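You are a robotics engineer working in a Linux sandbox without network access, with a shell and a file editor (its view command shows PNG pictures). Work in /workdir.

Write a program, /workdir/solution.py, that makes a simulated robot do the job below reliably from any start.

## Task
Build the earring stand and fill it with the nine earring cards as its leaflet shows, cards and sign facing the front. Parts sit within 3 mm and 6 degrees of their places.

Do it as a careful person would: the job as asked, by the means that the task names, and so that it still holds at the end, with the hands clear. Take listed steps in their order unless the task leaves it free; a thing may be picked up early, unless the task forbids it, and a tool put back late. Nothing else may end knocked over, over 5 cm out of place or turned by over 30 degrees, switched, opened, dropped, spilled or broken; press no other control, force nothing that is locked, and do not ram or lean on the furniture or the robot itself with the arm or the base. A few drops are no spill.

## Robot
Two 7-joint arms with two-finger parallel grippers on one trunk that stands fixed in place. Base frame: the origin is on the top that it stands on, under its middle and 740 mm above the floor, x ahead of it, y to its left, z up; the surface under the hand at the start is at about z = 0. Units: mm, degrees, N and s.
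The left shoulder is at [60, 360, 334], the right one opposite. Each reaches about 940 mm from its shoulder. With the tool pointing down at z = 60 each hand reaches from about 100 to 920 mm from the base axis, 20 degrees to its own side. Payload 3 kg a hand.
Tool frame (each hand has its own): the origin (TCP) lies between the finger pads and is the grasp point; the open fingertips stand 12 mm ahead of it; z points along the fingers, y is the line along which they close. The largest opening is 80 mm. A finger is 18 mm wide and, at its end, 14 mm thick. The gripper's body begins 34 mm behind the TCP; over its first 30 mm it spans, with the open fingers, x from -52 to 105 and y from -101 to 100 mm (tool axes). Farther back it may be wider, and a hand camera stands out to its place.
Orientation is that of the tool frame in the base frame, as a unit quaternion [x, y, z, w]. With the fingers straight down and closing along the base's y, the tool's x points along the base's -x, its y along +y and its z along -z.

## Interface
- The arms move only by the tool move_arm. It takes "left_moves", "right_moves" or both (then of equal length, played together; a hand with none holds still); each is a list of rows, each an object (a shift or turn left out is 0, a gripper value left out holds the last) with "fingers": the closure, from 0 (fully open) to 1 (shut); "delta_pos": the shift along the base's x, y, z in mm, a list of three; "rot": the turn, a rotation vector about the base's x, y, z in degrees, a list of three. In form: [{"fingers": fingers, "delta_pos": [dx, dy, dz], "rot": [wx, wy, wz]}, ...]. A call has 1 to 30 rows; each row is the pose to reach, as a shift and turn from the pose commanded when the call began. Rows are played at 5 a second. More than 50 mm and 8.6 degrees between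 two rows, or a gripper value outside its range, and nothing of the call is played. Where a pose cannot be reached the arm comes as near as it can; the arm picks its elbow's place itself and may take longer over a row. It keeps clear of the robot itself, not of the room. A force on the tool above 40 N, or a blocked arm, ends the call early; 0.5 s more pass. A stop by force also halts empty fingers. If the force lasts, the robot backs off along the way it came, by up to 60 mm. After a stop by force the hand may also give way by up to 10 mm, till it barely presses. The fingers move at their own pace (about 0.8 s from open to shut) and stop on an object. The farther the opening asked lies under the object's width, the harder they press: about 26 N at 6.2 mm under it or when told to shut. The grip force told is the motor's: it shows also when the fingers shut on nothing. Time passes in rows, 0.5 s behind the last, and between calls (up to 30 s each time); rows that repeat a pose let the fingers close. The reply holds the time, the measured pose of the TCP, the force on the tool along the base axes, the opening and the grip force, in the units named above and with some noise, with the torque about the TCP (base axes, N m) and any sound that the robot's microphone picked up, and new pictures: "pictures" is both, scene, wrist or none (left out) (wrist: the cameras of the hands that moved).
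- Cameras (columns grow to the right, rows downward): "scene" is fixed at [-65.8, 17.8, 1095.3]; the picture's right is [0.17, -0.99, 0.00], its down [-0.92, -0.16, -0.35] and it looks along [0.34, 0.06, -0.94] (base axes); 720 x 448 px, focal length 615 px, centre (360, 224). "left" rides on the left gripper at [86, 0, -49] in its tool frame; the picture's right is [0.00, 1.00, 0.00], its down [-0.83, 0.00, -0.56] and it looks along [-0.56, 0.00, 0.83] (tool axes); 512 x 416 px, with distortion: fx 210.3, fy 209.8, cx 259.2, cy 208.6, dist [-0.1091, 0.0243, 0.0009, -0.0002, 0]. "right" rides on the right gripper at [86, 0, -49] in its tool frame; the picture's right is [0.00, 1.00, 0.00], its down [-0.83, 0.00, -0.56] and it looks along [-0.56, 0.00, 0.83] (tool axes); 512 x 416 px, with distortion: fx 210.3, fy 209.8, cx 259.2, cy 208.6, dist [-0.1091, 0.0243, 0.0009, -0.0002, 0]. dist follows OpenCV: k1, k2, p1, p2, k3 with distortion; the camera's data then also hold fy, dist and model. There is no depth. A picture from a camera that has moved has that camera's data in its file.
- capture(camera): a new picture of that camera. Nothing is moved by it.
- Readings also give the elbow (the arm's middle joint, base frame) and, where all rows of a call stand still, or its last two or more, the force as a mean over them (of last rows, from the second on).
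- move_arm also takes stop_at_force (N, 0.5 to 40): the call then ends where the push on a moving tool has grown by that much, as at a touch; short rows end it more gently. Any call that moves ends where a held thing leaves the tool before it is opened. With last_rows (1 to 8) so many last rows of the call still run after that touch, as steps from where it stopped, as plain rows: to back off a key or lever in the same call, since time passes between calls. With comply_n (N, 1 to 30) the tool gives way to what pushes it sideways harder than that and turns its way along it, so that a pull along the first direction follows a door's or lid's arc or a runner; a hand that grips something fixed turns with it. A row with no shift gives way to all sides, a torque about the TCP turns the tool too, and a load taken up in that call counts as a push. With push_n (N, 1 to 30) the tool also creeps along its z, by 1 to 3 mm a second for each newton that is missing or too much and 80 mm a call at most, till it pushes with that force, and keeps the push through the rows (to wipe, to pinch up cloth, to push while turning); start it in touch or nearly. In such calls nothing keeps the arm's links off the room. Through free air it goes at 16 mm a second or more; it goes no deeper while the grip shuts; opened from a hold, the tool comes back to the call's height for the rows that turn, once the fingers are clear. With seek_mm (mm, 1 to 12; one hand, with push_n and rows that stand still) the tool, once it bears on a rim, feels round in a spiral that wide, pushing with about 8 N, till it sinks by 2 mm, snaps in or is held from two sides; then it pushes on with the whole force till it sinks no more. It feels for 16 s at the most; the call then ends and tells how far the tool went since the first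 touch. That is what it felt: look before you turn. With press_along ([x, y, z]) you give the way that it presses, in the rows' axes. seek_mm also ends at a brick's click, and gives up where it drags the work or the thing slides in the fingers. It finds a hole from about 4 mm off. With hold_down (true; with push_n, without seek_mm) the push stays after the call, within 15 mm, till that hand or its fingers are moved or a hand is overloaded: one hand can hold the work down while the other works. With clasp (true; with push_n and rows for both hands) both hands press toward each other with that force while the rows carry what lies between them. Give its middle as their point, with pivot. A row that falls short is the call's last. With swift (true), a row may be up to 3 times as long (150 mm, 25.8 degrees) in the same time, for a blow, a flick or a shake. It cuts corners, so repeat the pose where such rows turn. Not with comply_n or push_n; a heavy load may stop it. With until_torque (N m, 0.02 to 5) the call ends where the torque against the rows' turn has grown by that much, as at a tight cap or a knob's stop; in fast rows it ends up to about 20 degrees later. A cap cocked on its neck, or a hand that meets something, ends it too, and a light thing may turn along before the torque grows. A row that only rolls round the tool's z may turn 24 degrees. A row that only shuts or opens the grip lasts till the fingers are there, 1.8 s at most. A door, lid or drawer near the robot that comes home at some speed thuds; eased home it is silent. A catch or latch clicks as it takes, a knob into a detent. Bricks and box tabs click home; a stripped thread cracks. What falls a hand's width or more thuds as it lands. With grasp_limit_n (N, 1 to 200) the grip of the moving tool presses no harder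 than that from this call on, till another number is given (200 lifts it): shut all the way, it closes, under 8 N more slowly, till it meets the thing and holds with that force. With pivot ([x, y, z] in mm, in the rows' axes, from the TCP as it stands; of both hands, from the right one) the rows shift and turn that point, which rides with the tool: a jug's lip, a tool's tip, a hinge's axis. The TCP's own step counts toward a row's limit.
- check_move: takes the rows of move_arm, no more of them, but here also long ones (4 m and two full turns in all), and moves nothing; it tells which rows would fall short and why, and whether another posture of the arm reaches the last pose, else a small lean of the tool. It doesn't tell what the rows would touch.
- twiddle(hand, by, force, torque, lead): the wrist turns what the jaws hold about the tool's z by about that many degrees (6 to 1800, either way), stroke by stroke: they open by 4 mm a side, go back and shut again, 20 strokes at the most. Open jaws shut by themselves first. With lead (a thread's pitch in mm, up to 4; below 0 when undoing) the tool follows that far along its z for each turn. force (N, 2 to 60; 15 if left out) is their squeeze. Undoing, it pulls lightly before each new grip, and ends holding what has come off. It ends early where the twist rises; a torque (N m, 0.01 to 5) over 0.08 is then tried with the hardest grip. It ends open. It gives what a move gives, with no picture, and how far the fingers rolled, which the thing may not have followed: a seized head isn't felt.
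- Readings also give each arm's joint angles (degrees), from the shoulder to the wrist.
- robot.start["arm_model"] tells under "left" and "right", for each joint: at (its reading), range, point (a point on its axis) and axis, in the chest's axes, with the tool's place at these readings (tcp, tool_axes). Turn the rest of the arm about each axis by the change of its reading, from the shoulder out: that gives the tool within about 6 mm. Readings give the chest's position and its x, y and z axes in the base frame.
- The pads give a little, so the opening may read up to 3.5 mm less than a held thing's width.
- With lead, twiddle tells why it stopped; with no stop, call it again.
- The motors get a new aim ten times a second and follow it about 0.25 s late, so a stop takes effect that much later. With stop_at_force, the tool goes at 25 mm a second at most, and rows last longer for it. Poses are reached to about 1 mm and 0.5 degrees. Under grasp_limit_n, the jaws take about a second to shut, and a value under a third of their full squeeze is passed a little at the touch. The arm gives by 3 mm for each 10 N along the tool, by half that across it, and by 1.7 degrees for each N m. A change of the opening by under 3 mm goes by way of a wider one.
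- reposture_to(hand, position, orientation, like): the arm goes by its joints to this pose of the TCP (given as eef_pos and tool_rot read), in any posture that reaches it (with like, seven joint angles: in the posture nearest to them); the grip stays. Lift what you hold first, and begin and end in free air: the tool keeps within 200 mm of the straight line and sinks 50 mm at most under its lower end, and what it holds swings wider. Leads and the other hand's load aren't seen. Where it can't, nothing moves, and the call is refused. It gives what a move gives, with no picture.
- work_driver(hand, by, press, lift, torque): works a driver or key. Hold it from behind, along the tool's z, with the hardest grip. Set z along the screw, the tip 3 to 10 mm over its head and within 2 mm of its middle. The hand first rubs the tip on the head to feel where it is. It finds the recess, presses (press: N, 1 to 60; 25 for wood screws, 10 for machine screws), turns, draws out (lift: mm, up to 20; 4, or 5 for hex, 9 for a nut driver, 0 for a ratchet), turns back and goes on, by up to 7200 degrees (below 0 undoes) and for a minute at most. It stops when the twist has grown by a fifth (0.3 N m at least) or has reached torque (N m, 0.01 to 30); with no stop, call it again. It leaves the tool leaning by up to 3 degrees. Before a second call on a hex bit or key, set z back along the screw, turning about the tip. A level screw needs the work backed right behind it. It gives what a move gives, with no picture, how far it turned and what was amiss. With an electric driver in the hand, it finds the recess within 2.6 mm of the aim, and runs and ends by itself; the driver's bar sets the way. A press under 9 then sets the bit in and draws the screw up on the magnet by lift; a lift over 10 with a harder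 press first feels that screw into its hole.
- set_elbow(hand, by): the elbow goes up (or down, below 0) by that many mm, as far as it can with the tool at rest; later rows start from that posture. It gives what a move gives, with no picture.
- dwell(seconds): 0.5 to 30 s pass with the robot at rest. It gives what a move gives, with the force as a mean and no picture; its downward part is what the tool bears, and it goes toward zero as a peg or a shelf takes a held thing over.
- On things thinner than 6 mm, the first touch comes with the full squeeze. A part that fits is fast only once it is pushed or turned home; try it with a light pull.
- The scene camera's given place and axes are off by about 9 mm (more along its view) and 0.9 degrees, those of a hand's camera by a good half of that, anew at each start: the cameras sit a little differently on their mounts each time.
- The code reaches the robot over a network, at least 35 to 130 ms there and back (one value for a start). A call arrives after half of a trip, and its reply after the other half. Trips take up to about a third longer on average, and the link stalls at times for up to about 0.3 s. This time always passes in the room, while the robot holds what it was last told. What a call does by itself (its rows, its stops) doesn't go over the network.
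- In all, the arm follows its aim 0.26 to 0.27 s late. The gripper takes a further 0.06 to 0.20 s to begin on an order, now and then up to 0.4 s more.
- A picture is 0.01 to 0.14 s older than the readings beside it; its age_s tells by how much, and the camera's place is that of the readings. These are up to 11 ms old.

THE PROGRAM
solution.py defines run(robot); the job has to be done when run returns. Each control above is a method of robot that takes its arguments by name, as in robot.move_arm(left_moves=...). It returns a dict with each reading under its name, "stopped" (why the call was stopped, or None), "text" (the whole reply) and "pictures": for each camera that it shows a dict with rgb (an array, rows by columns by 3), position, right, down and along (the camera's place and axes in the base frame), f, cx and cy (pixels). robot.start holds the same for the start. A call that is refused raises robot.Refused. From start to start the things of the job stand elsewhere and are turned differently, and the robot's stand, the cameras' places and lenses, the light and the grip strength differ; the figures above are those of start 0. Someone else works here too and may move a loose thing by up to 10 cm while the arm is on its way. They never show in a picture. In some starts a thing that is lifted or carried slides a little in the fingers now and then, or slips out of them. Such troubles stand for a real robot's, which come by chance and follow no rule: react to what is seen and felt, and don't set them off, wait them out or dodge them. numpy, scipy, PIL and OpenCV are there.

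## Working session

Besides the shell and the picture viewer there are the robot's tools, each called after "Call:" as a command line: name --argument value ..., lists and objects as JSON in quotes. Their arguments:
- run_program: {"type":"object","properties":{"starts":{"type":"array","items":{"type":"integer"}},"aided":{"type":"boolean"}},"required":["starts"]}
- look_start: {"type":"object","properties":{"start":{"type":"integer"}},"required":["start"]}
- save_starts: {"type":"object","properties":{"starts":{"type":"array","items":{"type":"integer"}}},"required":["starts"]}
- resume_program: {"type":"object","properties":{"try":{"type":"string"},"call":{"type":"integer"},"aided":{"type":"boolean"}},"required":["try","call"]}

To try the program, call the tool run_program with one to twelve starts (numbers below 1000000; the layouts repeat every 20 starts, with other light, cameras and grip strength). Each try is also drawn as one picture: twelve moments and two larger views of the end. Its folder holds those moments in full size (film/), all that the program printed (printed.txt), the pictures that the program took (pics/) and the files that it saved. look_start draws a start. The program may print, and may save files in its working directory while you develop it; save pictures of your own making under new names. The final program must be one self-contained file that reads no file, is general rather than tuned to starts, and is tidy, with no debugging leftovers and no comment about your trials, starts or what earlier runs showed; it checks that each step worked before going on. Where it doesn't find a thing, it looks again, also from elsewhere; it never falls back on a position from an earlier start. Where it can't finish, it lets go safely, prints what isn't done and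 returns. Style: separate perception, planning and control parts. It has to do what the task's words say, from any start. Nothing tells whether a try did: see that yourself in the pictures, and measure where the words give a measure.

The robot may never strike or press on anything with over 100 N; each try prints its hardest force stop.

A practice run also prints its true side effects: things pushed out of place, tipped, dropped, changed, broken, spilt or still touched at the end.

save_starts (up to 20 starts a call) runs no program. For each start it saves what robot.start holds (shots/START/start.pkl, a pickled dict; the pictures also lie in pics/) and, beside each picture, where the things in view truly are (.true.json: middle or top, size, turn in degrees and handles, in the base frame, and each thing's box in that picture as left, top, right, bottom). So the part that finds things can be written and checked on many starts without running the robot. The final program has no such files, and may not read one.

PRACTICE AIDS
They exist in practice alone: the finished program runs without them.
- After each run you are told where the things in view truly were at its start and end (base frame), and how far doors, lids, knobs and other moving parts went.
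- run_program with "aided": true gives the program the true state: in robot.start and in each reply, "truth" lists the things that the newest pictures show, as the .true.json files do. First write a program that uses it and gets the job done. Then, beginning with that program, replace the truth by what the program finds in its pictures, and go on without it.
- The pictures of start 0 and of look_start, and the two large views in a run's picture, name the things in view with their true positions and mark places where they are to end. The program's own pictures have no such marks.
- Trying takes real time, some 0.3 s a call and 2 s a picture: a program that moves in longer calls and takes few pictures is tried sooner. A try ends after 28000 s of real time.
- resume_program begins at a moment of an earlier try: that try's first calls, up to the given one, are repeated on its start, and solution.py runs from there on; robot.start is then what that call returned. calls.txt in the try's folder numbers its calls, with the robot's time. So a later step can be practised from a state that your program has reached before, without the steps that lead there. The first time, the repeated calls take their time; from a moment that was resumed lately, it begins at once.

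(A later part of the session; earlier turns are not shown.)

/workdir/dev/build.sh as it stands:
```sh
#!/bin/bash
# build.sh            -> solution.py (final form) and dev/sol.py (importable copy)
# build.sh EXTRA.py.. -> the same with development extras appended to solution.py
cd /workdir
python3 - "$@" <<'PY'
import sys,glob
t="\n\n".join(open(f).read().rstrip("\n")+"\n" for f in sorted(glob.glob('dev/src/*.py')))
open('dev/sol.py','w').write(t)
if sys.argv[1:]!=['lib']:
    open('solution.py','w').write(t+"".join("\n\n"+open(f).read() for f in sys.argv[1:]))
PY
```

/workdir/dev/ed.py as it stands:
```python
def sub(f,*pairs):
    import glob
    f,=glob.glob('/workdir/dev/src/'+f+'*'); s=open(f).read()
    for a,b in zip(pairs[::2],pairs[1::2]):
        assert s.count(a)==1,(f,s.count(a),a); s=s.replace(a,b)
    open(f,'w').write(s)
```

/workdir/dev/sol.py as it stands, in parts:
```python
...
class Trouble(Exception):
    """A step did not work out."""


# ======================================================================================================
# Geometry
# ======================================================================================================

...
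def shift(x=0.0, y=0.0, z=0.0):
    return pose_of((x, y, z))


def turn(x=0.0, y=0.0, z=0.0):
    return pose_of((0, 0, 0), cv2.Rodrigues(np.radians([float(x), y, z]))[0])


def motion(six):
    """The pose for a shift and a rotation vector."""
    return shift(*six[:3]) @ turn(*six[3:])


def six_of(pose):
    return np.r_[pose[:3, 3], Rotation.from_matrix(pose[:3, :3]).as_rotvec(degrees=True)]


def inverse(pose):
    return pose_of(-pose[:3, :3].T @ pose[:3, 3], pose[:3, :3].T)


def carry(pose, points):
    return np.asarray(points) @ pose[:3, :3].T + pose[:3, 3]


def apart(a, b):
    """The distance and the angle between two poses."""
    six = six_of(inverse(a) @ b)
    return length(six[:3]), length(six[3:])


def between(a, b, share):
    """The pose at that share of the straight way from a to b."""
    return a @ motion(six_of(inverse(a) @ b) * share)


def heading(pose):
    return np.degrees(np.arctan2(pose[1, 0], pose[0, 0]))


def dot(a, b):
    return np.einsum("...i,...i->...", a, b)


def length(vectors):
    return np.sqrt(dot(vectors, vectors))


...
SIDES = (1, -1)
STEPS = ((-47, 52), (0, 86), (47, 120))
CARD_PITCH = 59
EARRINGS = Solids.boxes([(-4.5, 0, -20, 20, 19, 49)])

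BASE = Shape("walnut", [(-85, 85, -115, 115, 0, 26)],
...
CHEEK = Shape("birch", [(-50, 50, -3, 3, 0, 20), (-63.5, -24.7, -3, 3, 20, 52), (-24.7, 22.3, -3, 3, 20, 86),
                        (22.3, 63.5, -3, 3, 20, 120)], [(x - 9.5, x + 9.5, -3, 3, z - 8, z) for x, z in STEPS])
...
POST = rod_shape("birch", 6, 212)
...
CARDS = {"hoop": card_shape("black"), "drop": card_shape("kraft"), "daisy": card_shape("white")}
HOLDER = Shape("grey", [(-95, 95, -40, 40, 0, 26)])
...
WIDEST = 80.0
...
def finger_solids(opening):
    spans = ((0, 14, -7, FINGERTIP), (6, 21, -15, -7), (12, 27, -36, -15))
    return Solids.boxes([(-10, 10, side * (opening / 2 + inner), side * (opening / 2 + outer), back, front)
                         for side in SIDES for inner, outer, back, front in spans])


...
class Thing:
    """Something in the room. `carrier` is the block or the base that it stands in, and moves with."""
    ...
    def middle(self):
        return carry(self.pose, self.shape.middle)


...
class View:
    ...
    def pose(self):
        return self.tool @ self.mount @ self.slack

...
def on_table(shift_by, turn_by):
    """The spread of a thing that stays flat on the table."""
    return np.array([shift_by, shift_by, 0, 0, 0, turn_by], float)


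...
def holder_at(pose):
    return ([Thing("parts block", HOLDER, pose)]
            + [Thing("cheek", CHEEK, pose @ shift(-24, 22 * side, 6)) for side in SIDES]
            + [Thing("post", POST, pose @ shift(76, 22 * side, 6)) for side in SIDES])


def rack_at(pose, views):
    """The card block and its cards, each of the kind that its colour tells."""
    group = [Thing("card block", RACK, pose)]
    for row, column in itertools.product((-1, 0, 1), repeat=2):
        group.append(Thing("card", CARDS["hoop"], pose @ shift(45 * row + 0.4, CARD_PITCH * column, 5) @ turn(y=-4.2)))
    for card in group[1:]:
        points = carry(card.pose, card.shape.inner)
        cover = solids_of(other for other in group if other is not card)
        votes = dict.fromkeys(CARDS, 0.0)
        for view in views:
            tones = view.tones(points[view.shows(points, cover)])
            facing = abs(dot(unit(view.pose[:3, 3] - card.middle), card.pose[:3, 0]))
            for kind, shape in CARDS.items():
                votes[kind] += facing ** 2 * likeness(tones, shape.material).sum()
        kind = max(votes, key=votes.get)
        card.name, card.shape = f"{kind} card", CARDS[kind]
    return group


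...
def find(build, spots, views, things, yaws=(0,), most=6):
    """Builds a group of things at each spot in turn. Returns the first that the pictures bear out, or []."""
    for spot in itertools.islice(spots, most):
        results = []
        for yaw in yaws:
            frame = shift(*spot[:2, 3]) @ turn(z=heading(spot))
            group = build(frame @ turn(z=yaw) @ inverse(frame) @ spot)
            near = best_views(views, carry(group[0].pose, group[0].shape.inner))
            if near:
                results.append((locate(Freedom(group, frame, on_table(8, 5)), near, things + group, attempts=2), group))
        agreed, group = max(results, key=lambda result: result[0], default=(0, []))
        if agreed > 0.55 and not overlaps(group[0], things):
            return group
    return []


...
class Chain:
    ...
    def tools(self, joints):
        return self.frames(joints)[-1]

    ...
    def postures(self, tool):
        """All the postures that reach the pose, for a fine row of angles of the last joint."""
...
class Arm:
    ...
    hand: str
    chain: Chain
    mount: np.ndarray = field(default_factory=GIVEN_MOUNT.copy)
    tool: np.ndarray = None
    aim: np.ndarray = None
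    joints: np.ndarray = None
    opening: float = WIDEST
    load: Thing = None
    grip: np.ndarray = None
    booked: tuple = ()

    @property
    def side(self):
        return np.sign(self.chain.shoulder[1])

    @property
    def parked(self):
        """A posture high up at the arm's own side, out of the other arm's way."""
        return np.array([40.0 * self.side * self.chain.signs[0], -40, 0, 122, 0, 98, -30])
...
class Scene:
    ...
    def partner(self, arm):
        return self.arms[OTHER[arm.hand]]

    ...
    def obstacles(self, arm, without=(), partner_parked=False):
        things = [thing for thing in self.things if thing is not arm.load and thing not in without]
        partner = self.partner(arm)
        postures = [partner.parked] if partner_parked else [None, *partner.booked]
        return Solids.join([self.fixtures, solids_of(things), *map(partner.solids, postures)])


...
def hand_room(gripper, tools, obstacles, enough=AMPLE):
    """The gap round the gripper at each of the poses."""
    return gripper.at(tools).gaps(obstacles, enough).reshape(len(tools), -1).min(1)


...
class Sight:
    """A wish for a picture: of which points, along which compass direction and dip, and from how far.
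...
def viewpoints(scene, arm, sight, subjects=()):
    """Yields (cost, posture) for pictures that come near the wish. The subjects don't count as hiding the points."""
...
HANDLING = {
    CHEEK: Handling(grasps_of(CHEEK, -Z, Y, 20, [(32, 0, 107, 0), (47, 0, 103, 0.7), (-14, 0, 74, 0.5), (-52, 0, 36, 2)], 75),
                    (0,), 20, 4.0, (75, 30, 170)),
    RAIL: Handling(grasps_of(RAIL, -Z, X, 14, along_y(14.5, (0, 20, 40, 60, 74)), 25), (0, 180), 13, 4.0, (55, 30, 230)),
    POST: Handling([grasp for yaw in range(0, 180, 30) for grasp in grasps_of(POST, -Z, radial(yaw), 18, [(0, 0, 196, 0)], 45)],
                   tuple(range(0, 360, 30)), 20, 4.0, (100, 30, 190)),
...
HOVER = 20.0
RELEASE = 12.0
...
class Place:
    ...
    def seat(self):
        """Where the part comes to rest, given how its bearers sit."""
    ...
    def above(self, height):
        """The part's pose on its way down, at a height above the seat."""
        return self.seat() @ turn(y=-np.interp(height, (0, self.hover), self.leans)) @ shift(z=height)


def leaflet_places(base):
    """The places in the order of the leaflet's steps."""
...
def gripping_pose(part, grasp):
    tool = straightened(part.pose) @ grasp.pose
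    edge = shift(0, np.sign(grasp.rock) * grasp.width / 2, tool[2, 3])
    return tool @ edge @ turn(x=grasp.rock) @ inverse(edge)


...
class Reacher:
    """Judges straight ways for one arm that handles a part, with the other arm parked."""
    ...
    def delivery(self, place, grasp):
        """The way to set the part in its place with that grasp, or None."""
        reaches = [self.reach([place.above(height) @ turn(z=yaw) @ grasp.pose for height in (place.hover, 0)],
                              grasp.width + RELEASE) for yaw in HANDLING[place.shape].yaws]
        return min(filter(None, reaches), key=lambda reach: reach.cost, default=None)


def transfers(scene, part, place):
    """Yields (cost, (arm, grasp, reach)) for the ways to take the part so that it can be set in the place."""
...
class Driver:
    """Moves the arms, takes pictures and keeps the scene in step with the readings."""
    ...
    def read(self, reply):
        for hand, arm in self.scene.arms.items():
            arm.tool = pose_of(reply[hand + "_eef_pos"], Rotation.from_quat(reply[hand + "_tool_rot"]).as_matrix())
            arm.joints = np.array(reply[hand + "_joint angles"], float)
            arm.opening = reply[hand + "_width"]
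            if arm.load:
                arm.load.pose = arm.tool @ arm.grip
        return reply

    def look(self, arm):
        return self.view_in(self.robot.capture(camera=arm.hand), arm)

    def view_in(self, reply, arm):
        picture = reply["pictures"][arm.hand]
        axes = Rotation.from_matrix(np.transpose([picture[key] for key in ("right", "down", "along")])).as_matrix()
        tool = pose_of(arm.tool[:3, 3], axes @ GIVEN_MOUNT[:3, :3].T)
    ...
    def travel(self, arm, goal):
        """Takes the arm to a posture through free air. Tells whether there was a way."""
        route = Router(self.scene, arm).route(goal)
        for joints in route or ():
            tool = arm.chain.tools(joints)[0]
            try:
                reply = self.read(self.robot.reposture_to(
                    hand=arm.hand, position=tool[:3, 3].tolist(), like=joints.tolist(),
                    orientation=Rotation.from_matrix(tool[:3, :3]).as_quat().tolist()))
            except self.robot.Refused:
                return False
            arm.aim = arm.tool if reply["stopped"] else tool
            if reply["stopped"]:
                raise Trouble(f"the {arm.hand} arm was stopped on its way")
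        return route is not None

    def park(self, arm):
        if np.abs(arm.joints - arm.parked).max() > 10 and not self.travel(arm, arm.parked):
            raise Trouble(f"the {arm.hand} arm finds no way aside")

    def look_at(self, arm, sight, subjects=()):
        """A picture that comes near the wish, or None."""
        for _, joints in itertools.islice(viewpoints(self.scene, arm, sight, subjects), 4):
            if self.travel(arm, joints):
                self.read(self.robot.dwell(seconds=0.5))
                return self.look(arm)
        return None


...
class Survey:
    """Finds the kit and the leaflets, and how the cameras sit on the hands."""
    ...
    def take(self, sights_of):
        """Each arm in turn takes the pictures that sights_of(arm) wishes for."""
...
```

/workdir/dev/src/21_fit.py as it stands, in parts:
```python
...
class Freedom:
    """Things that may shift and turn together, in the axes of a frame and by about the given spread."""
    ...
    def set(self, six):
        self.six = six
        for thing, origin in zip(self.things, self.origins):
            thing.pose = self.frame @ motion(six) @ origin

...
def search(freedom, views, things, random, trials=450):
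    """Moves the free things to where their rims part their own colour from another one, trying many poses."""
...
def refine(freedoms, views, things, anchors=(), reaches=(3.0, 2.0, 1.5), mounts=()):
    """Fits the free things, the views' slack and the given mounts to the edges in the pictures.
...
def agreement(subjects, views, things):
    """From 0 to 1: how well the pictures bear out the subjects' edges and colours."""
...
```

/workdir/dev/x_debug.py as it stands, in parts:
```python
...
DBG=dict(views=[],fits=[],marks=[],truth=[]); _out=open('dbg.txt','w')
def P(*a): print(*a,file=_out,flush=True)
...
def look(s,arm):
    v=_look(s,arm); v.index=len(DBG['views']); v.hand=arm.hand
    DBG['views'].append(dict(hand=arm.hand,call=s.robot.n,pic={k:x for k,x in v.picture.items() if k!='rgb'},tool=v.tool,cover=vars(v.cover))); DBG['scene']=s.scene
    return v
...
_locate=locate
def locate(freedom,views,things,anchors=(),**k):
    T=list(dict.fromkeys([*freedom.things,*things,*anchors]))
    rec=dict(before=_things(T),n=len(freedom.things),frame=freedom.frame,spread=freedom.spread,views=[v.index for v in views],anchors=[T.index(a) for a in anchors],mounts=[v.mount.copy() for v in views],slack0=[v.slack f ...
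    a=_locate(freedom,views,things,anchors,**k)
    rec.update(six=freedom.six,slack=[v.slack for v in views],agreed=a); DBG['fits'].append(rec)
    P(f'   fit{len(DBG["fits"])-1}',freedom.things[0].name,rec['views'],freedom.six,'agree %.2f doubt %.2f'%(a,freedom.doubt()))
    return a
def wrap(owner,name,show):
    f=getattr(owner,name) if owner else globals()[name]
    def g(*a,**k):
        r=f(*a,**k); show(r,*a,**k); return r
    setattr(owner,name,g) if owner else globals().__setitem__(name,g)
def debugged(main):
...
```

```bash
cd /workdir; dev/py - <<'E'
from ed import sub
s=open('dev/src/21_fit.py').read()
s=s[:s.index('def locate(')]+'''FOUND = 0.55


def locate(freedom, views, things, anchors=(), widenings=(1, 1, 1)):
    """Finds the free things near where they are thought to be, and returns the agreement. Each attempt searches
    in the spread times a widening, or not at all if that is 0. Things that aren't found stay where they were."""
    spread, slacks, results = freedom.spread, [view.slack for view in views], []
    for attempt, widening in enumerate(widenings):
        freedom.spread = spread * max(widening, 1)
        if widening:
            search(freedom, views, things, np.random.default_rng(attempt))
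        refine([freedom], views, things, anchors)
        agreed = agreement(freedom.things, views, things)
        results.append((agreed - 0.02 * np.log2(1 + widening), agreed, freedom.six, freedom.covariance,
                        [view.slack for view in views]))
        freedom.set(np.zeros(6))
        for view, slack in zip(views, slacks):
            view.slack = slack
        if agreed > 0.82:
            break
    _, agreed, six, freedom.covariance, slacks = max(results, key=lambda result: result[0])
    freedom.spread = spread
    if agreed > FOUND:
        freedom.set(six)
        for view, slack in zip(views, slacks):
            view.slack = slack
    return agreed
'''
open('dev/src/21_fit.py','w').write(s)
sub('22','attempts=2','widenings=(1, 1)','if agreed > 0.55 and','if agreed > FOUND and','''    return ([Thing("parts block", HOLDER, pose)]
            + [Thing("cheek", CHEEK, pose @ shift(-24, 22 * side, 6)) for side in SIDES]
            + [Thing("post", POST, pose @ shift(76, 22 * side, 6)) for side in SIDES])
''','''    block = Thing("parts block", HOLDER, pose)
    return ([block] + [Thing("cheek", CHEEK, pose @ shift(-24, 22 * side, 6), block) for side in SIDES]
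            + [Thing("post", POST, pose @ shift(76, 22 * side, 6), block) for side in SIDES])
''','''        group.append(Thing("card", CARDS["hoop"], pose @ shift(45 * row + 0.4, CARD_PITCH * column, 5) @ turn(y=-4.2)))
''','''        slot = pose @ shift(45 * row, CARD_PITCH * column, 5)
        group.append(Thing("card", CARDS["hoop"], slot @ CARD_AT_REST, group[0]))
''')
sub('10','CARD_PITCH = 59\n','CARD_PITCH = 59\nCARD_AT_REST = shift(0.4) @ turn(y=-4.2)\n')
sub('00','''    """A step did not work out."""
''','''    """A step did not work out."""


class Slipped(Trouble):
    """A part has left the fingers."""
''')
sub('30','''    grip: np.ndarray = None
''','''    grip: np.ndarray = None
    grasp: "Grasp" = None
''')
sub('40','''            if arm.load:
                arm.load.pose = arm.tool @ arm.grip
        return reply
''','''            if arm.load:
                arm.load.pose = arm.tool @ arm.grip
        return reply

    def check_loads(self):
        for arm in self.scene.arms.values():
            if arm.load and arm.opening < 0.4 * arm.grasp.width:
                part, arm.load = arm.load, None
                raise Slipped(f"the {part.name} slipped out of the {arm.hand} hand")
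''','''            arm.aim = arm.tool if reply["stopped"] else tool
''','''            arm.aim = arm.tool if reply["stopped"] else tool
            self.check_loads()
''','''    def park(self, arm):''','''    def glide(self, arm, goal, pace=12.0, guard=None, opening=None):
        """Moves the tool straight to a pose, by `pace` mm a row. Tells whether a push of `guard` N stopped it."""
        start = arm.aim
        step = np.r_[goal[:3, 3] - start[:3, 3], six_of(goal @ inverse(start))[3:]]
        count = int(np.clip(np.ceil(max(length(step[:3]) / pace, length(step[3:]) / 3)), 1, 28))
        rows = [{"delta_pos": (step[:3] * share).tolist(), "rot": (step[3:] * share).tolist()}
                for share in np.minimum(np.arange(1, count + 3) / count, 1)]
        if opening is not None:
            rows[0]["fingers"] = 1 - opening / WIDEST
        options = {"stop_at_force": guard} if guard else {}
        stopped = self.read(self.robot.move_arm(**{arm.hand + "_moves": rows}, **options))["stopped"]
        touched = bool(stopped) and "as much as was asked" in stopped
        if touched:
            share = dot(arm.tool[:3, 3] - start[:3, 3], step[:3]) / max(dot(step[:3], step[:3]), 1e-6)
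            arm.aim = between(start, goal, np.clip(share, 0, 1))
        else:
            arm.aim = arm.tool if stopped else goal
        self.check_loads()
        if not touched and (stopped or max(apart(arm.tool, goal)) > 6):
            raise Trouble(f"the {arm.hand} hand did not get through")
        return touched

    def set_fingers(self, arm, opening):
        if abs(opening - arm.opening) > 1:
            self.read(self.robot.move_arm(**{arm.hand + "_moves": [{"fingers": 1 - opening / WIDEST}] * 2}))

    def grip(self, arm, part, grasp):
        """Shuts the fingers on the part, which they bring to their middle, and checks its width."""
        off = six_of(inverse(gripping_pose(part, grasp)) @ arm.tool) * (1, 0, 1, 0, 1, 0)
        self.set_fingers(arm, 0)
        if not max(grasp.width - 3.5, 0.4 * grasp.width) < arm.opening < grasp.width + 2.5:
            self.set_fingers(arm, grasp.opening)
            return False
        arm.load, arm.grasp, arm.grip, part.carrier = part, grasp, inverse(grasp.pose @ motion(off)), None
        return True

    def release(self, arm):
        arm.load = None
        self.set_fingers(arm, min(arm.grasp.width + RELEASE, WIDEST))

    def park(self, arm):''','''    def look_at(self, arm, sight, subjects=()):
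        """A picture that comes near the wish, or None."""
        for _, joints in itertools.islice(viewpoints(self.scene, arm, sight, subjects), 4):
''','''    def look_at(self, arm, *sights, subjects=()):
        """A picture that comes near one of the wishes, or None."""
        options = heapq.merge(*(viewpoints(self.scene, arm, sight, subjects) for sight in sights), key=lambda o: o[0])
        for _, joints in itertools.islice(options, 5):
''')
E
cat > dev/src/51_build.py <<'E'
HELD_SPREAD = (1.5, 0.4, 1.5, 0.4, 1.5, 0.4)
SEATED_SPREAD = (0.6, 0.6, 0.8, 1.0, 1.0, 0.6)
WIDER = (0, 1, 3, 8, 8)
NUDGES = ((0, 0), (0, 0), (0, 0), (0.9, 0.9), (-0.9, -0.9), (0.9, -0.9), (-0.9, 0.9))


class Builder:
    """Fills the places of the stand one after the other."""

    def __init__(self, driver, survey):
        self.driver, self.scene, self.survey = driver, driver.scene, survey
        self.base = self.scene.things[0]
        self.places = leaflet_places(self.base)

    def follow(self, thing, views):
        """Brings the thing's group up to date with the pictures. Tells whether they show it."""
        group = self.scene.group(thing)
        frame = shift(*group[0].middle[:2])
        return locate(Freedom(group, frame, on_table(3, 1.5)), views, self.scene.things, widenings=WIDER) > FOUND

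    def spare_parts(self, place):
        used = [other.part for other in self.places]
        return [thing for thing in self.scene.things if thing.shape is place.shape and thing not in used]

    def hover_over(self, parts, place):
        """Takes the hand that is best suited over the part that is easiest to take."""
        options = heapq.merge(*(transfers(self.scene, part, place) for part in parts), key=lambda option: option[0])
        for _, (part, arm, grasp, reach) in itertools.islice(options, 6):
            self.driver.park(self.scene.partner(arm))
            self.driver.set_fingers(arm, grasp.opening)
            if self.driver.travel(arm, reach.postures[0]):
                return part, arm, grasp, reach
        raise Trouble(f"no hand can bring a part to the place of the {place.name}")

    def own_view(self, arm):
        """A picture from where the hand is, with empty fingers as wide as there is room for."""
        if not arm.load and hand_room(finger_solids(WIDEST), [arm.tool], self.scene.obstacles(arm))[0] > 5:
            self.driver.set_fingers(arm, WIDEST)
        else:
            self.driver.read(self.driver.robot.dwell(seconds=0.5))
        return self.driver.look(arm)

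    def fetch(self, parts, place):
        driver = self.driver
        part, arm, grasp, reach = self.hover_over(parts, place)
        if not self.follow(part, [self.own_view(arm)]):
            raise Trouble(f"the {part.name} is not where it was")
        tool = gripping_pose(part, grasp)
        if max(apart(tool, reach.tools[1])) > 5:
            raise Trouble(f"the {part.name} has been moved")
        hover = reach.tools[0] @ inverse(reach.tools[1]) @ tool
        driver.set_fingers(arm, grasp.opening)
        driver.glide(arm, shift(z=30) @ tool)
        held = not driver.glide(arm, tool, pace=3, guard=4) and driver.grip(arm, part, grasp)
        driver.glide(arm, hover, pace=6)
        if not held:
            raise Trouble(f"the fingers missed the {part.name}")
        return arm

    def watch(self, arm, place):
        """Brings the other hand's camera to the place and returns its picture, or None."""
        azimuth, dip, distance = HANDLING[place.shape].sight
        foot = place.shape.corners[::2] * 0.85
        points = np.concatenate([carry(place.above(height), foot) for height in (place.hover - HOVER + 3, place.hover + 15)])
        sights = [Sight(points, heading(self.base.pose) + side * azimuth, dip, distance, 20) for side in SIDES]
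        return self.driver.look_at(self.scene.partner(arm), *sights, subjects=[arm.load])

    def measure_load(self, arm, views):
        """Finds the stand again, and how the part lies in the fingers."""
        if not self.follow(self.base, views):
            raise Trouble("the stand is not where it was")
        freedom = Freedom([arm.load], arm.tool, HELD_SPREAD)
        locate(freedom, views, self.scene.things, self.scene.group(self.base), WIDER)
        arm.grip = inverse(arm.tool) @ arm.load.pose

    def insert(self, arm, place, lookers):
        driver, handling, part = self.driver, HANDLING[place.shape], arm.load
        yaw = min(handling.yaws, key=lambda yaw: apart(place.seat() @ turn(z=yaw), part.pose)[1])
        drift = np.zeros(2)
        for nudge in NUDGES:
            def tool_at(height):
                return shift(*(nudge - drift)) @ place.above(height) @ turn(z=yaw) @ inverse(arm.grip)

            if not driver.glide(arm, tool_at(handling.depth + 4), pace=4, guard=handling.push):
                driver.glide(arm, tool_at(-1.5), pace=1.5, guard=handling.push)
            height = (inverse(place.seat()) @ part.pose)[2, 3]
            if height < 1.5:
                return
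            drift = 0.6 * (arm.tool @ arm.grip - arm.aim @ arm.grip)[:2, 3]
            driver.glide(arm, shift(z=max(handling.depth + 8 - height, 4)) @ arm.aim, pace=4)
            self.measure_load(arm, [driver.look(looker) for looker in lookers])
        raise Trouble(f"the {place.name} does not go in")

    def deliver(self, arm, place):
        driver, part = self.driver, arm.load
        reach = Reacher(self.scene, arm, part).delivery(place, arm.grasp)
        if not reach or not driver.travel(arm, reach.postures[0]):
            raise Trouble(f"there is no way to the place of the {place.name}")
        arm.booked = reach.postures
        other = self.watch(arm, place)
        arm.booked = ()
        lookers = [arm] + [self.scene.partner(arm)] * bool(other)
        self.measure_load(arm, [driver.look(arm)] + [other] * bool(other))
        self.insert(arm, place, lookers)
        driver.release(arm)
        driver.glide(arm, reach.tools[0] @ inverse(reach.tools[1]) @ arm.aim, pace=6)
        place.part, part.carrier = part, self.base
        part.pose = place.seat() @ (CARD_AT_REST if place.shape in CARDS.values() else shift())
        views = [self.own_view(looker) for looker in lookers]
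        self.follow(self.base, views)
        stand = [thing for thing in self.scene.group(self.base) if thing is not part]
        locate(Freedom([part], part.pose, SEATED_SPREAD), views, self.scene.things, stand, WIDER)

    def fill(self, place):
        for _ in range(3):
            try:
                arm = self.fetch(self.spare_parts(place), place)
            except Slipped:
                raise
            except Trouble as trouble:
                print(trouble)
            else:
                return self.deliver(arm, place)
        raise Trouble("no part")

    def run(self):
        for place in self.places:
            self.fill(place)


def run(robot):
    driver = Driver(robot)
    survey = Survey(driver)
    survey.run()
    Builder(driver, survey).run()
E
dev/py - <<'E'
from ed import sub
sub('32','(reacher.arm, grasp, fetch))','(part, reacher.arm, grasp, fetch))','(cost, (arm, grasp, reach))','(cost, (part, arm, grasp, reach))')
E
cat > dev/x_job.py <<'E'
def _pre(owner,name,show):
    f=getattr(owner,name)
    def g(*a,**k):
        show(*a,**k)
        try: return f(*a,**k)
        except Trouble as e: P('TROUBLE in',name,e); raise
    setattr(owner,name,g)
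_pre(Builder,'fill',lambda s,p:(P('==',p.name,'call',s.driver.robot.n,'t',s.driver.robot.t),DBG.__setitem__('place',p.name)))
_pre(Builder,'fetch',lambda *a:0); _pre(Builder,'deliver',lambda *a:0)
wrap(Builder,'hover_over',lambda r,*a:P('  plan',r[0].name,r[0].pose[:3,3],r[1].hand,'grasp',r[2].pose[:3,3],r[2].pose[:3,2],r[2].rock,'cost %.1f'%r[3].cost,r[3].postures[1].round()))
def _glide(r,s,arm,goal,pace=12,guard=None,**k):
    if guard: P('  glide',s.robot.n,arm.hand[0],'TOUCH' if r else '','togo',(goal-arm.tool)[:3,3],'off',(arm.tool-arm.aim)[:3,3],six_of(arm.tool@inverse(arm.aim))[3:],'F',s.robot.last[arm.hand+'_wrist_force'],'w',arm.opening)
wrap(Driver,'glide',_glide)
wrap(Driver,'grip',lambda r,s,arm,p,g:P('  grip',r,arm.opening,'F',s.robot.last[arm.hand+'_wrist_force']))
run=debugged(run)
E
python3 - <<'E'
s=open('dev/x_debug.py').read()
s=s.replace("""    a=_locate(freedom,views,things,anchors,**k)""","""    a=_locate(freedom,views,things,anchors,*m,**k)""").replace("def locate(freedom,views,things,anchors=(),**k)","def locate(freedom,views,things,anchors=(),*m,**k)")
open('dev/x_debug.py','w').write(s)
E
dev/build.sh dev/x_debug.py dev/x_job.py
```

```text
(no output)
```

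Call:
run_program --starts '[3,7]' --aided true

```text
start 3: the program crashed; ended at 219 s after 125 calls; force stops 0; side effects: ds rail2 is still touched; picture: runs/014_start3/film.png
truly, at the start (base frame, mm): stepped cheek middle [325.0, -94.0, 66.0], turned -86.0 degrees; sign post middle [425.0, -88.0, 112.0], turned -86.0 degrees; stepped cheek middle [328.0, -138.0, 66.0], turned -86.0 degrees; sign post middle [428.0, -132.0, 112.0], turned -86.0 degrees; slotted rail middle [242.0, -202.0, 10.0], turned 4.0 degrees; slotted rail middle [316.0, -250.0, 10.0], turned 0.0 degrees; slotted rail middle [312.0, -334.0, 10.0], turned -17.0 degrees; earring sign middle [448.0, 297.0, 18.0], turned -102.0 degrees; pink drop earring card middle [251.0, 337.0, 38.0], turned -102.0 degrees; daisy earring card middle [263.0, 395.0, 38.0], turned -102.0 degrees; pink drop earring card middle [295.0, 328.0, 38.0], turned -102.0 degrees; daisy earring card middle [307.0, 385.0, 38.0], turned -102.0 degrees; yellow hoop earring card middle [239.0, 279.0, 38.0], turned -102.0 degrees; daisy earring card middle [351.0, 376.0, 38.0], turned -102.0 degrees; yellow hoop earring card middle [283.0, 270.0, 38.0], turned -102.0 degrees; pink drop earring card middle [339.0, 319.0, 38.0], turned -102.0 degrees
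truly, at the end (base frame, mm): stepped cheek middle [322.0, -17.0, 66.0], turned -90.0 degrees; sign post middle [425.0, -88.0, 112.0], turned -86.0 degrees; sign post middle [427.0, -132.0, 112.0], turned -86.0 degrees; slotted rail middle [242.0, -202.0, 10.0], turned 4.0 degrees; slotted rail middle [316.0, -250.0, 10.0], turned 0.0 degrees; slotted rail middle [312.0, -333.0, 69.0], turned -17.0 degrees; earring sign middle [448.0, 297.0, 18.0], turned -102.0 degrees; daisy earring card middle [351.0, 376.0, 38.0], turned -102.0 degrees; white petal log middle [345.0, -415.0, 18.0], turned -10.0 degrees; black filler log middle [275.0, -415.0, 18.0], turned -80.0 degrees; black filler log middle [415.0, -415.0, 18.0], turned -150.0 degrees; black filler log middle [345.0, -485.0, 18.0], turned -15.0 degrees; white petal log middle [275.0, -485.0, 18.0], turned 70.0 degrees; white petal log middle [415.0, -485.0, 18.0], turned -50.0 degrees; parts block middle [350.0, -115.0, 13.0], turned -86.0 degrees; steel cane frame middle [330.0, -600.0, 11.0], turned -90.0 degrees
Traceback (most recent call last):
  File "solution.py", line 1603, in run
    try: main(r)
         ~~~~^^^
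  File "solution.py", line 1555, in run
    Builder(driver, survey).run()
    ~~~~~~~~~~~~~~~~~~~~~~~~~~~^^
  File "solution.py", line 1548, in run
    self.fill(place)
    ~~~~~~~~~^^^^^^^
  File "solution.py", line 1616, in g
    try: return f(*a,**k)
                ~^^^^^^^^
  File "solution.py", line 1543, in fill
    return self.deliver(arm, place)
           ~~~~~~~~~~~~^^^^^^^^^^^^
  File "solution.py", line 1616, in g
    try: return f(*a,**k)
                ~^^^^^^^^
  File "solution.py", line 1518, in deliver
    raise Trouble(f"there is no way to the place of the {place.name}")
<run_path>.Trouble: there is no way to the place of the bottom rail

start 7: the program crashed; ended at 456 s after 280 calls; force stops 0; side effects: ds card20 is still touched; picture: runs/014_start7/film.png
truly, at the start (base frame, mm): stepped cheek middle [366.0, -134.0, 66.0], turned -88.0 degrees; sign post middle [466.0, -131.0, 112.0], turned -88.0 degrees; stepped cheek middle [368.0, -178.0, 66.0], turned -88.0 degrees; sign post middle [468.0, -175.0, 112.0], turned -88.0 degrees; slotted rail middle [359.0, -248.0, 10.0], turned 3.0 degrees; slotted rail middle [411.0, -308.0, 10.0], turned -170.0 degrees; slotted rail middle [309.0, -391.0, 10.0], turned -169.0 degrees; earring sign middle [460.0, 275.0, 18.0], turned -90.0 degrees; pink drop earring card middle [301.0, 330.0, 38.0], turned -104.0 degrees; daisy earring card middle [315.0, 388.0, 38.0], turned -104.0 degrees; pink drop earring card middle [344.0, 319.0, 38.0], turned -104.0 degrees; daisy earring card middle [359.0, 377.0, 38.0], turned -104.0 degrees; yellow hoop earring card middle [286.0, 273.0, 38.0], turned -104.0 degrees; daisy earring card middle [402.0, 366.0, 38.0], turned -104.0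 degrees; yellow hoop earring card middle [330.0, 262.0, 38.0], turned -104.0 degrees; pink drop earring card middle [388.0, 308.0, 38.0], turned -104.0 degrees
truly, at the end (base frame, mm): stepped cheek middle [322.0, 127.0, 66.0], turned -90.0 degrees; sign post middle [466.0, -131.0, 112.0], turned -88.0 degrees; stepped cheek middle [322.0, -67.0, 66.0], turned -90.0 degrees; sign post middle [468.0, -175.0, 112.0], turned -88.0 degrees; slotted rail middle [321.0, 30.0, 89.0], turned 90.0 degrees; slotted rail middle [274.0, 30.0, 55.0], turned -90.0 degrees; slotted rail middle [369.0, 29.0, 123.0], turned -90.0 degrees; earring sign middle [460.0, 275.0, 18.0], turned -90.0 degrees; pink drop earring card middle [301.0, 330.0, 38.0], turned -104.0 degrees; daisy earring card middle [315.0, 388.0, 38.0], turned -104.0 degrees; yellow hoop earring card middle [286.0, 273.0, 38.0], turned -104.0 degrees; yellow hoop earring card middle [365.0, 90.0, 172.0], turned -90.0 degrees; pink drop earring card middle [388.0, 308.0, 38.0], turned -104.0 degrees; yellow hoop earring card middle [374.0, 251.0, 38.0], turned -104.0 degrees; card block middle [348.0, 319.0, 8.0], turned -104.0 degrees; earring stand base middle [330.0, 30.0, 13.0], turned -90.0 degrees
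Traceback (most recent call last):
  File "solution.py", line 1603, in run
    try: main(r)
         ~~~~^^^
  File "solution.py", line 1555, in run
    Builder(driver, survey).run()
    ~~~~~~~~~~~~~~~~~~~~~~~~~~~^^
  File "solution.py", line 1548, in run
    self.fill(place)
    ~~~~~~~~~^^^^^^^
  File "solution.py", line 1616, in g
    try: return f(*a,**k)
                ~^^^^^^^^
  File "solution.py", line 1543, in fill
    return self.deliver(arm, place)
           ~~~~~~~~~~~~^^^^^^^^^^^^
  File "solution.py", line 1616, in g
    try: return f(*a,**k)
                ~^^^^^^^^
  File "solution.py", line 1524, in deliver
    self.insert(arm, place, lookers)
    ~~~~~~~~~~~^^^^^^^^^^^^^^^^^^^^^
  File "solution.py", line 1512, in insert
    raise Trouble(f"the {place.name} does not go in")
<run_path>.Trouble: the left card on the top rail does not go in
```

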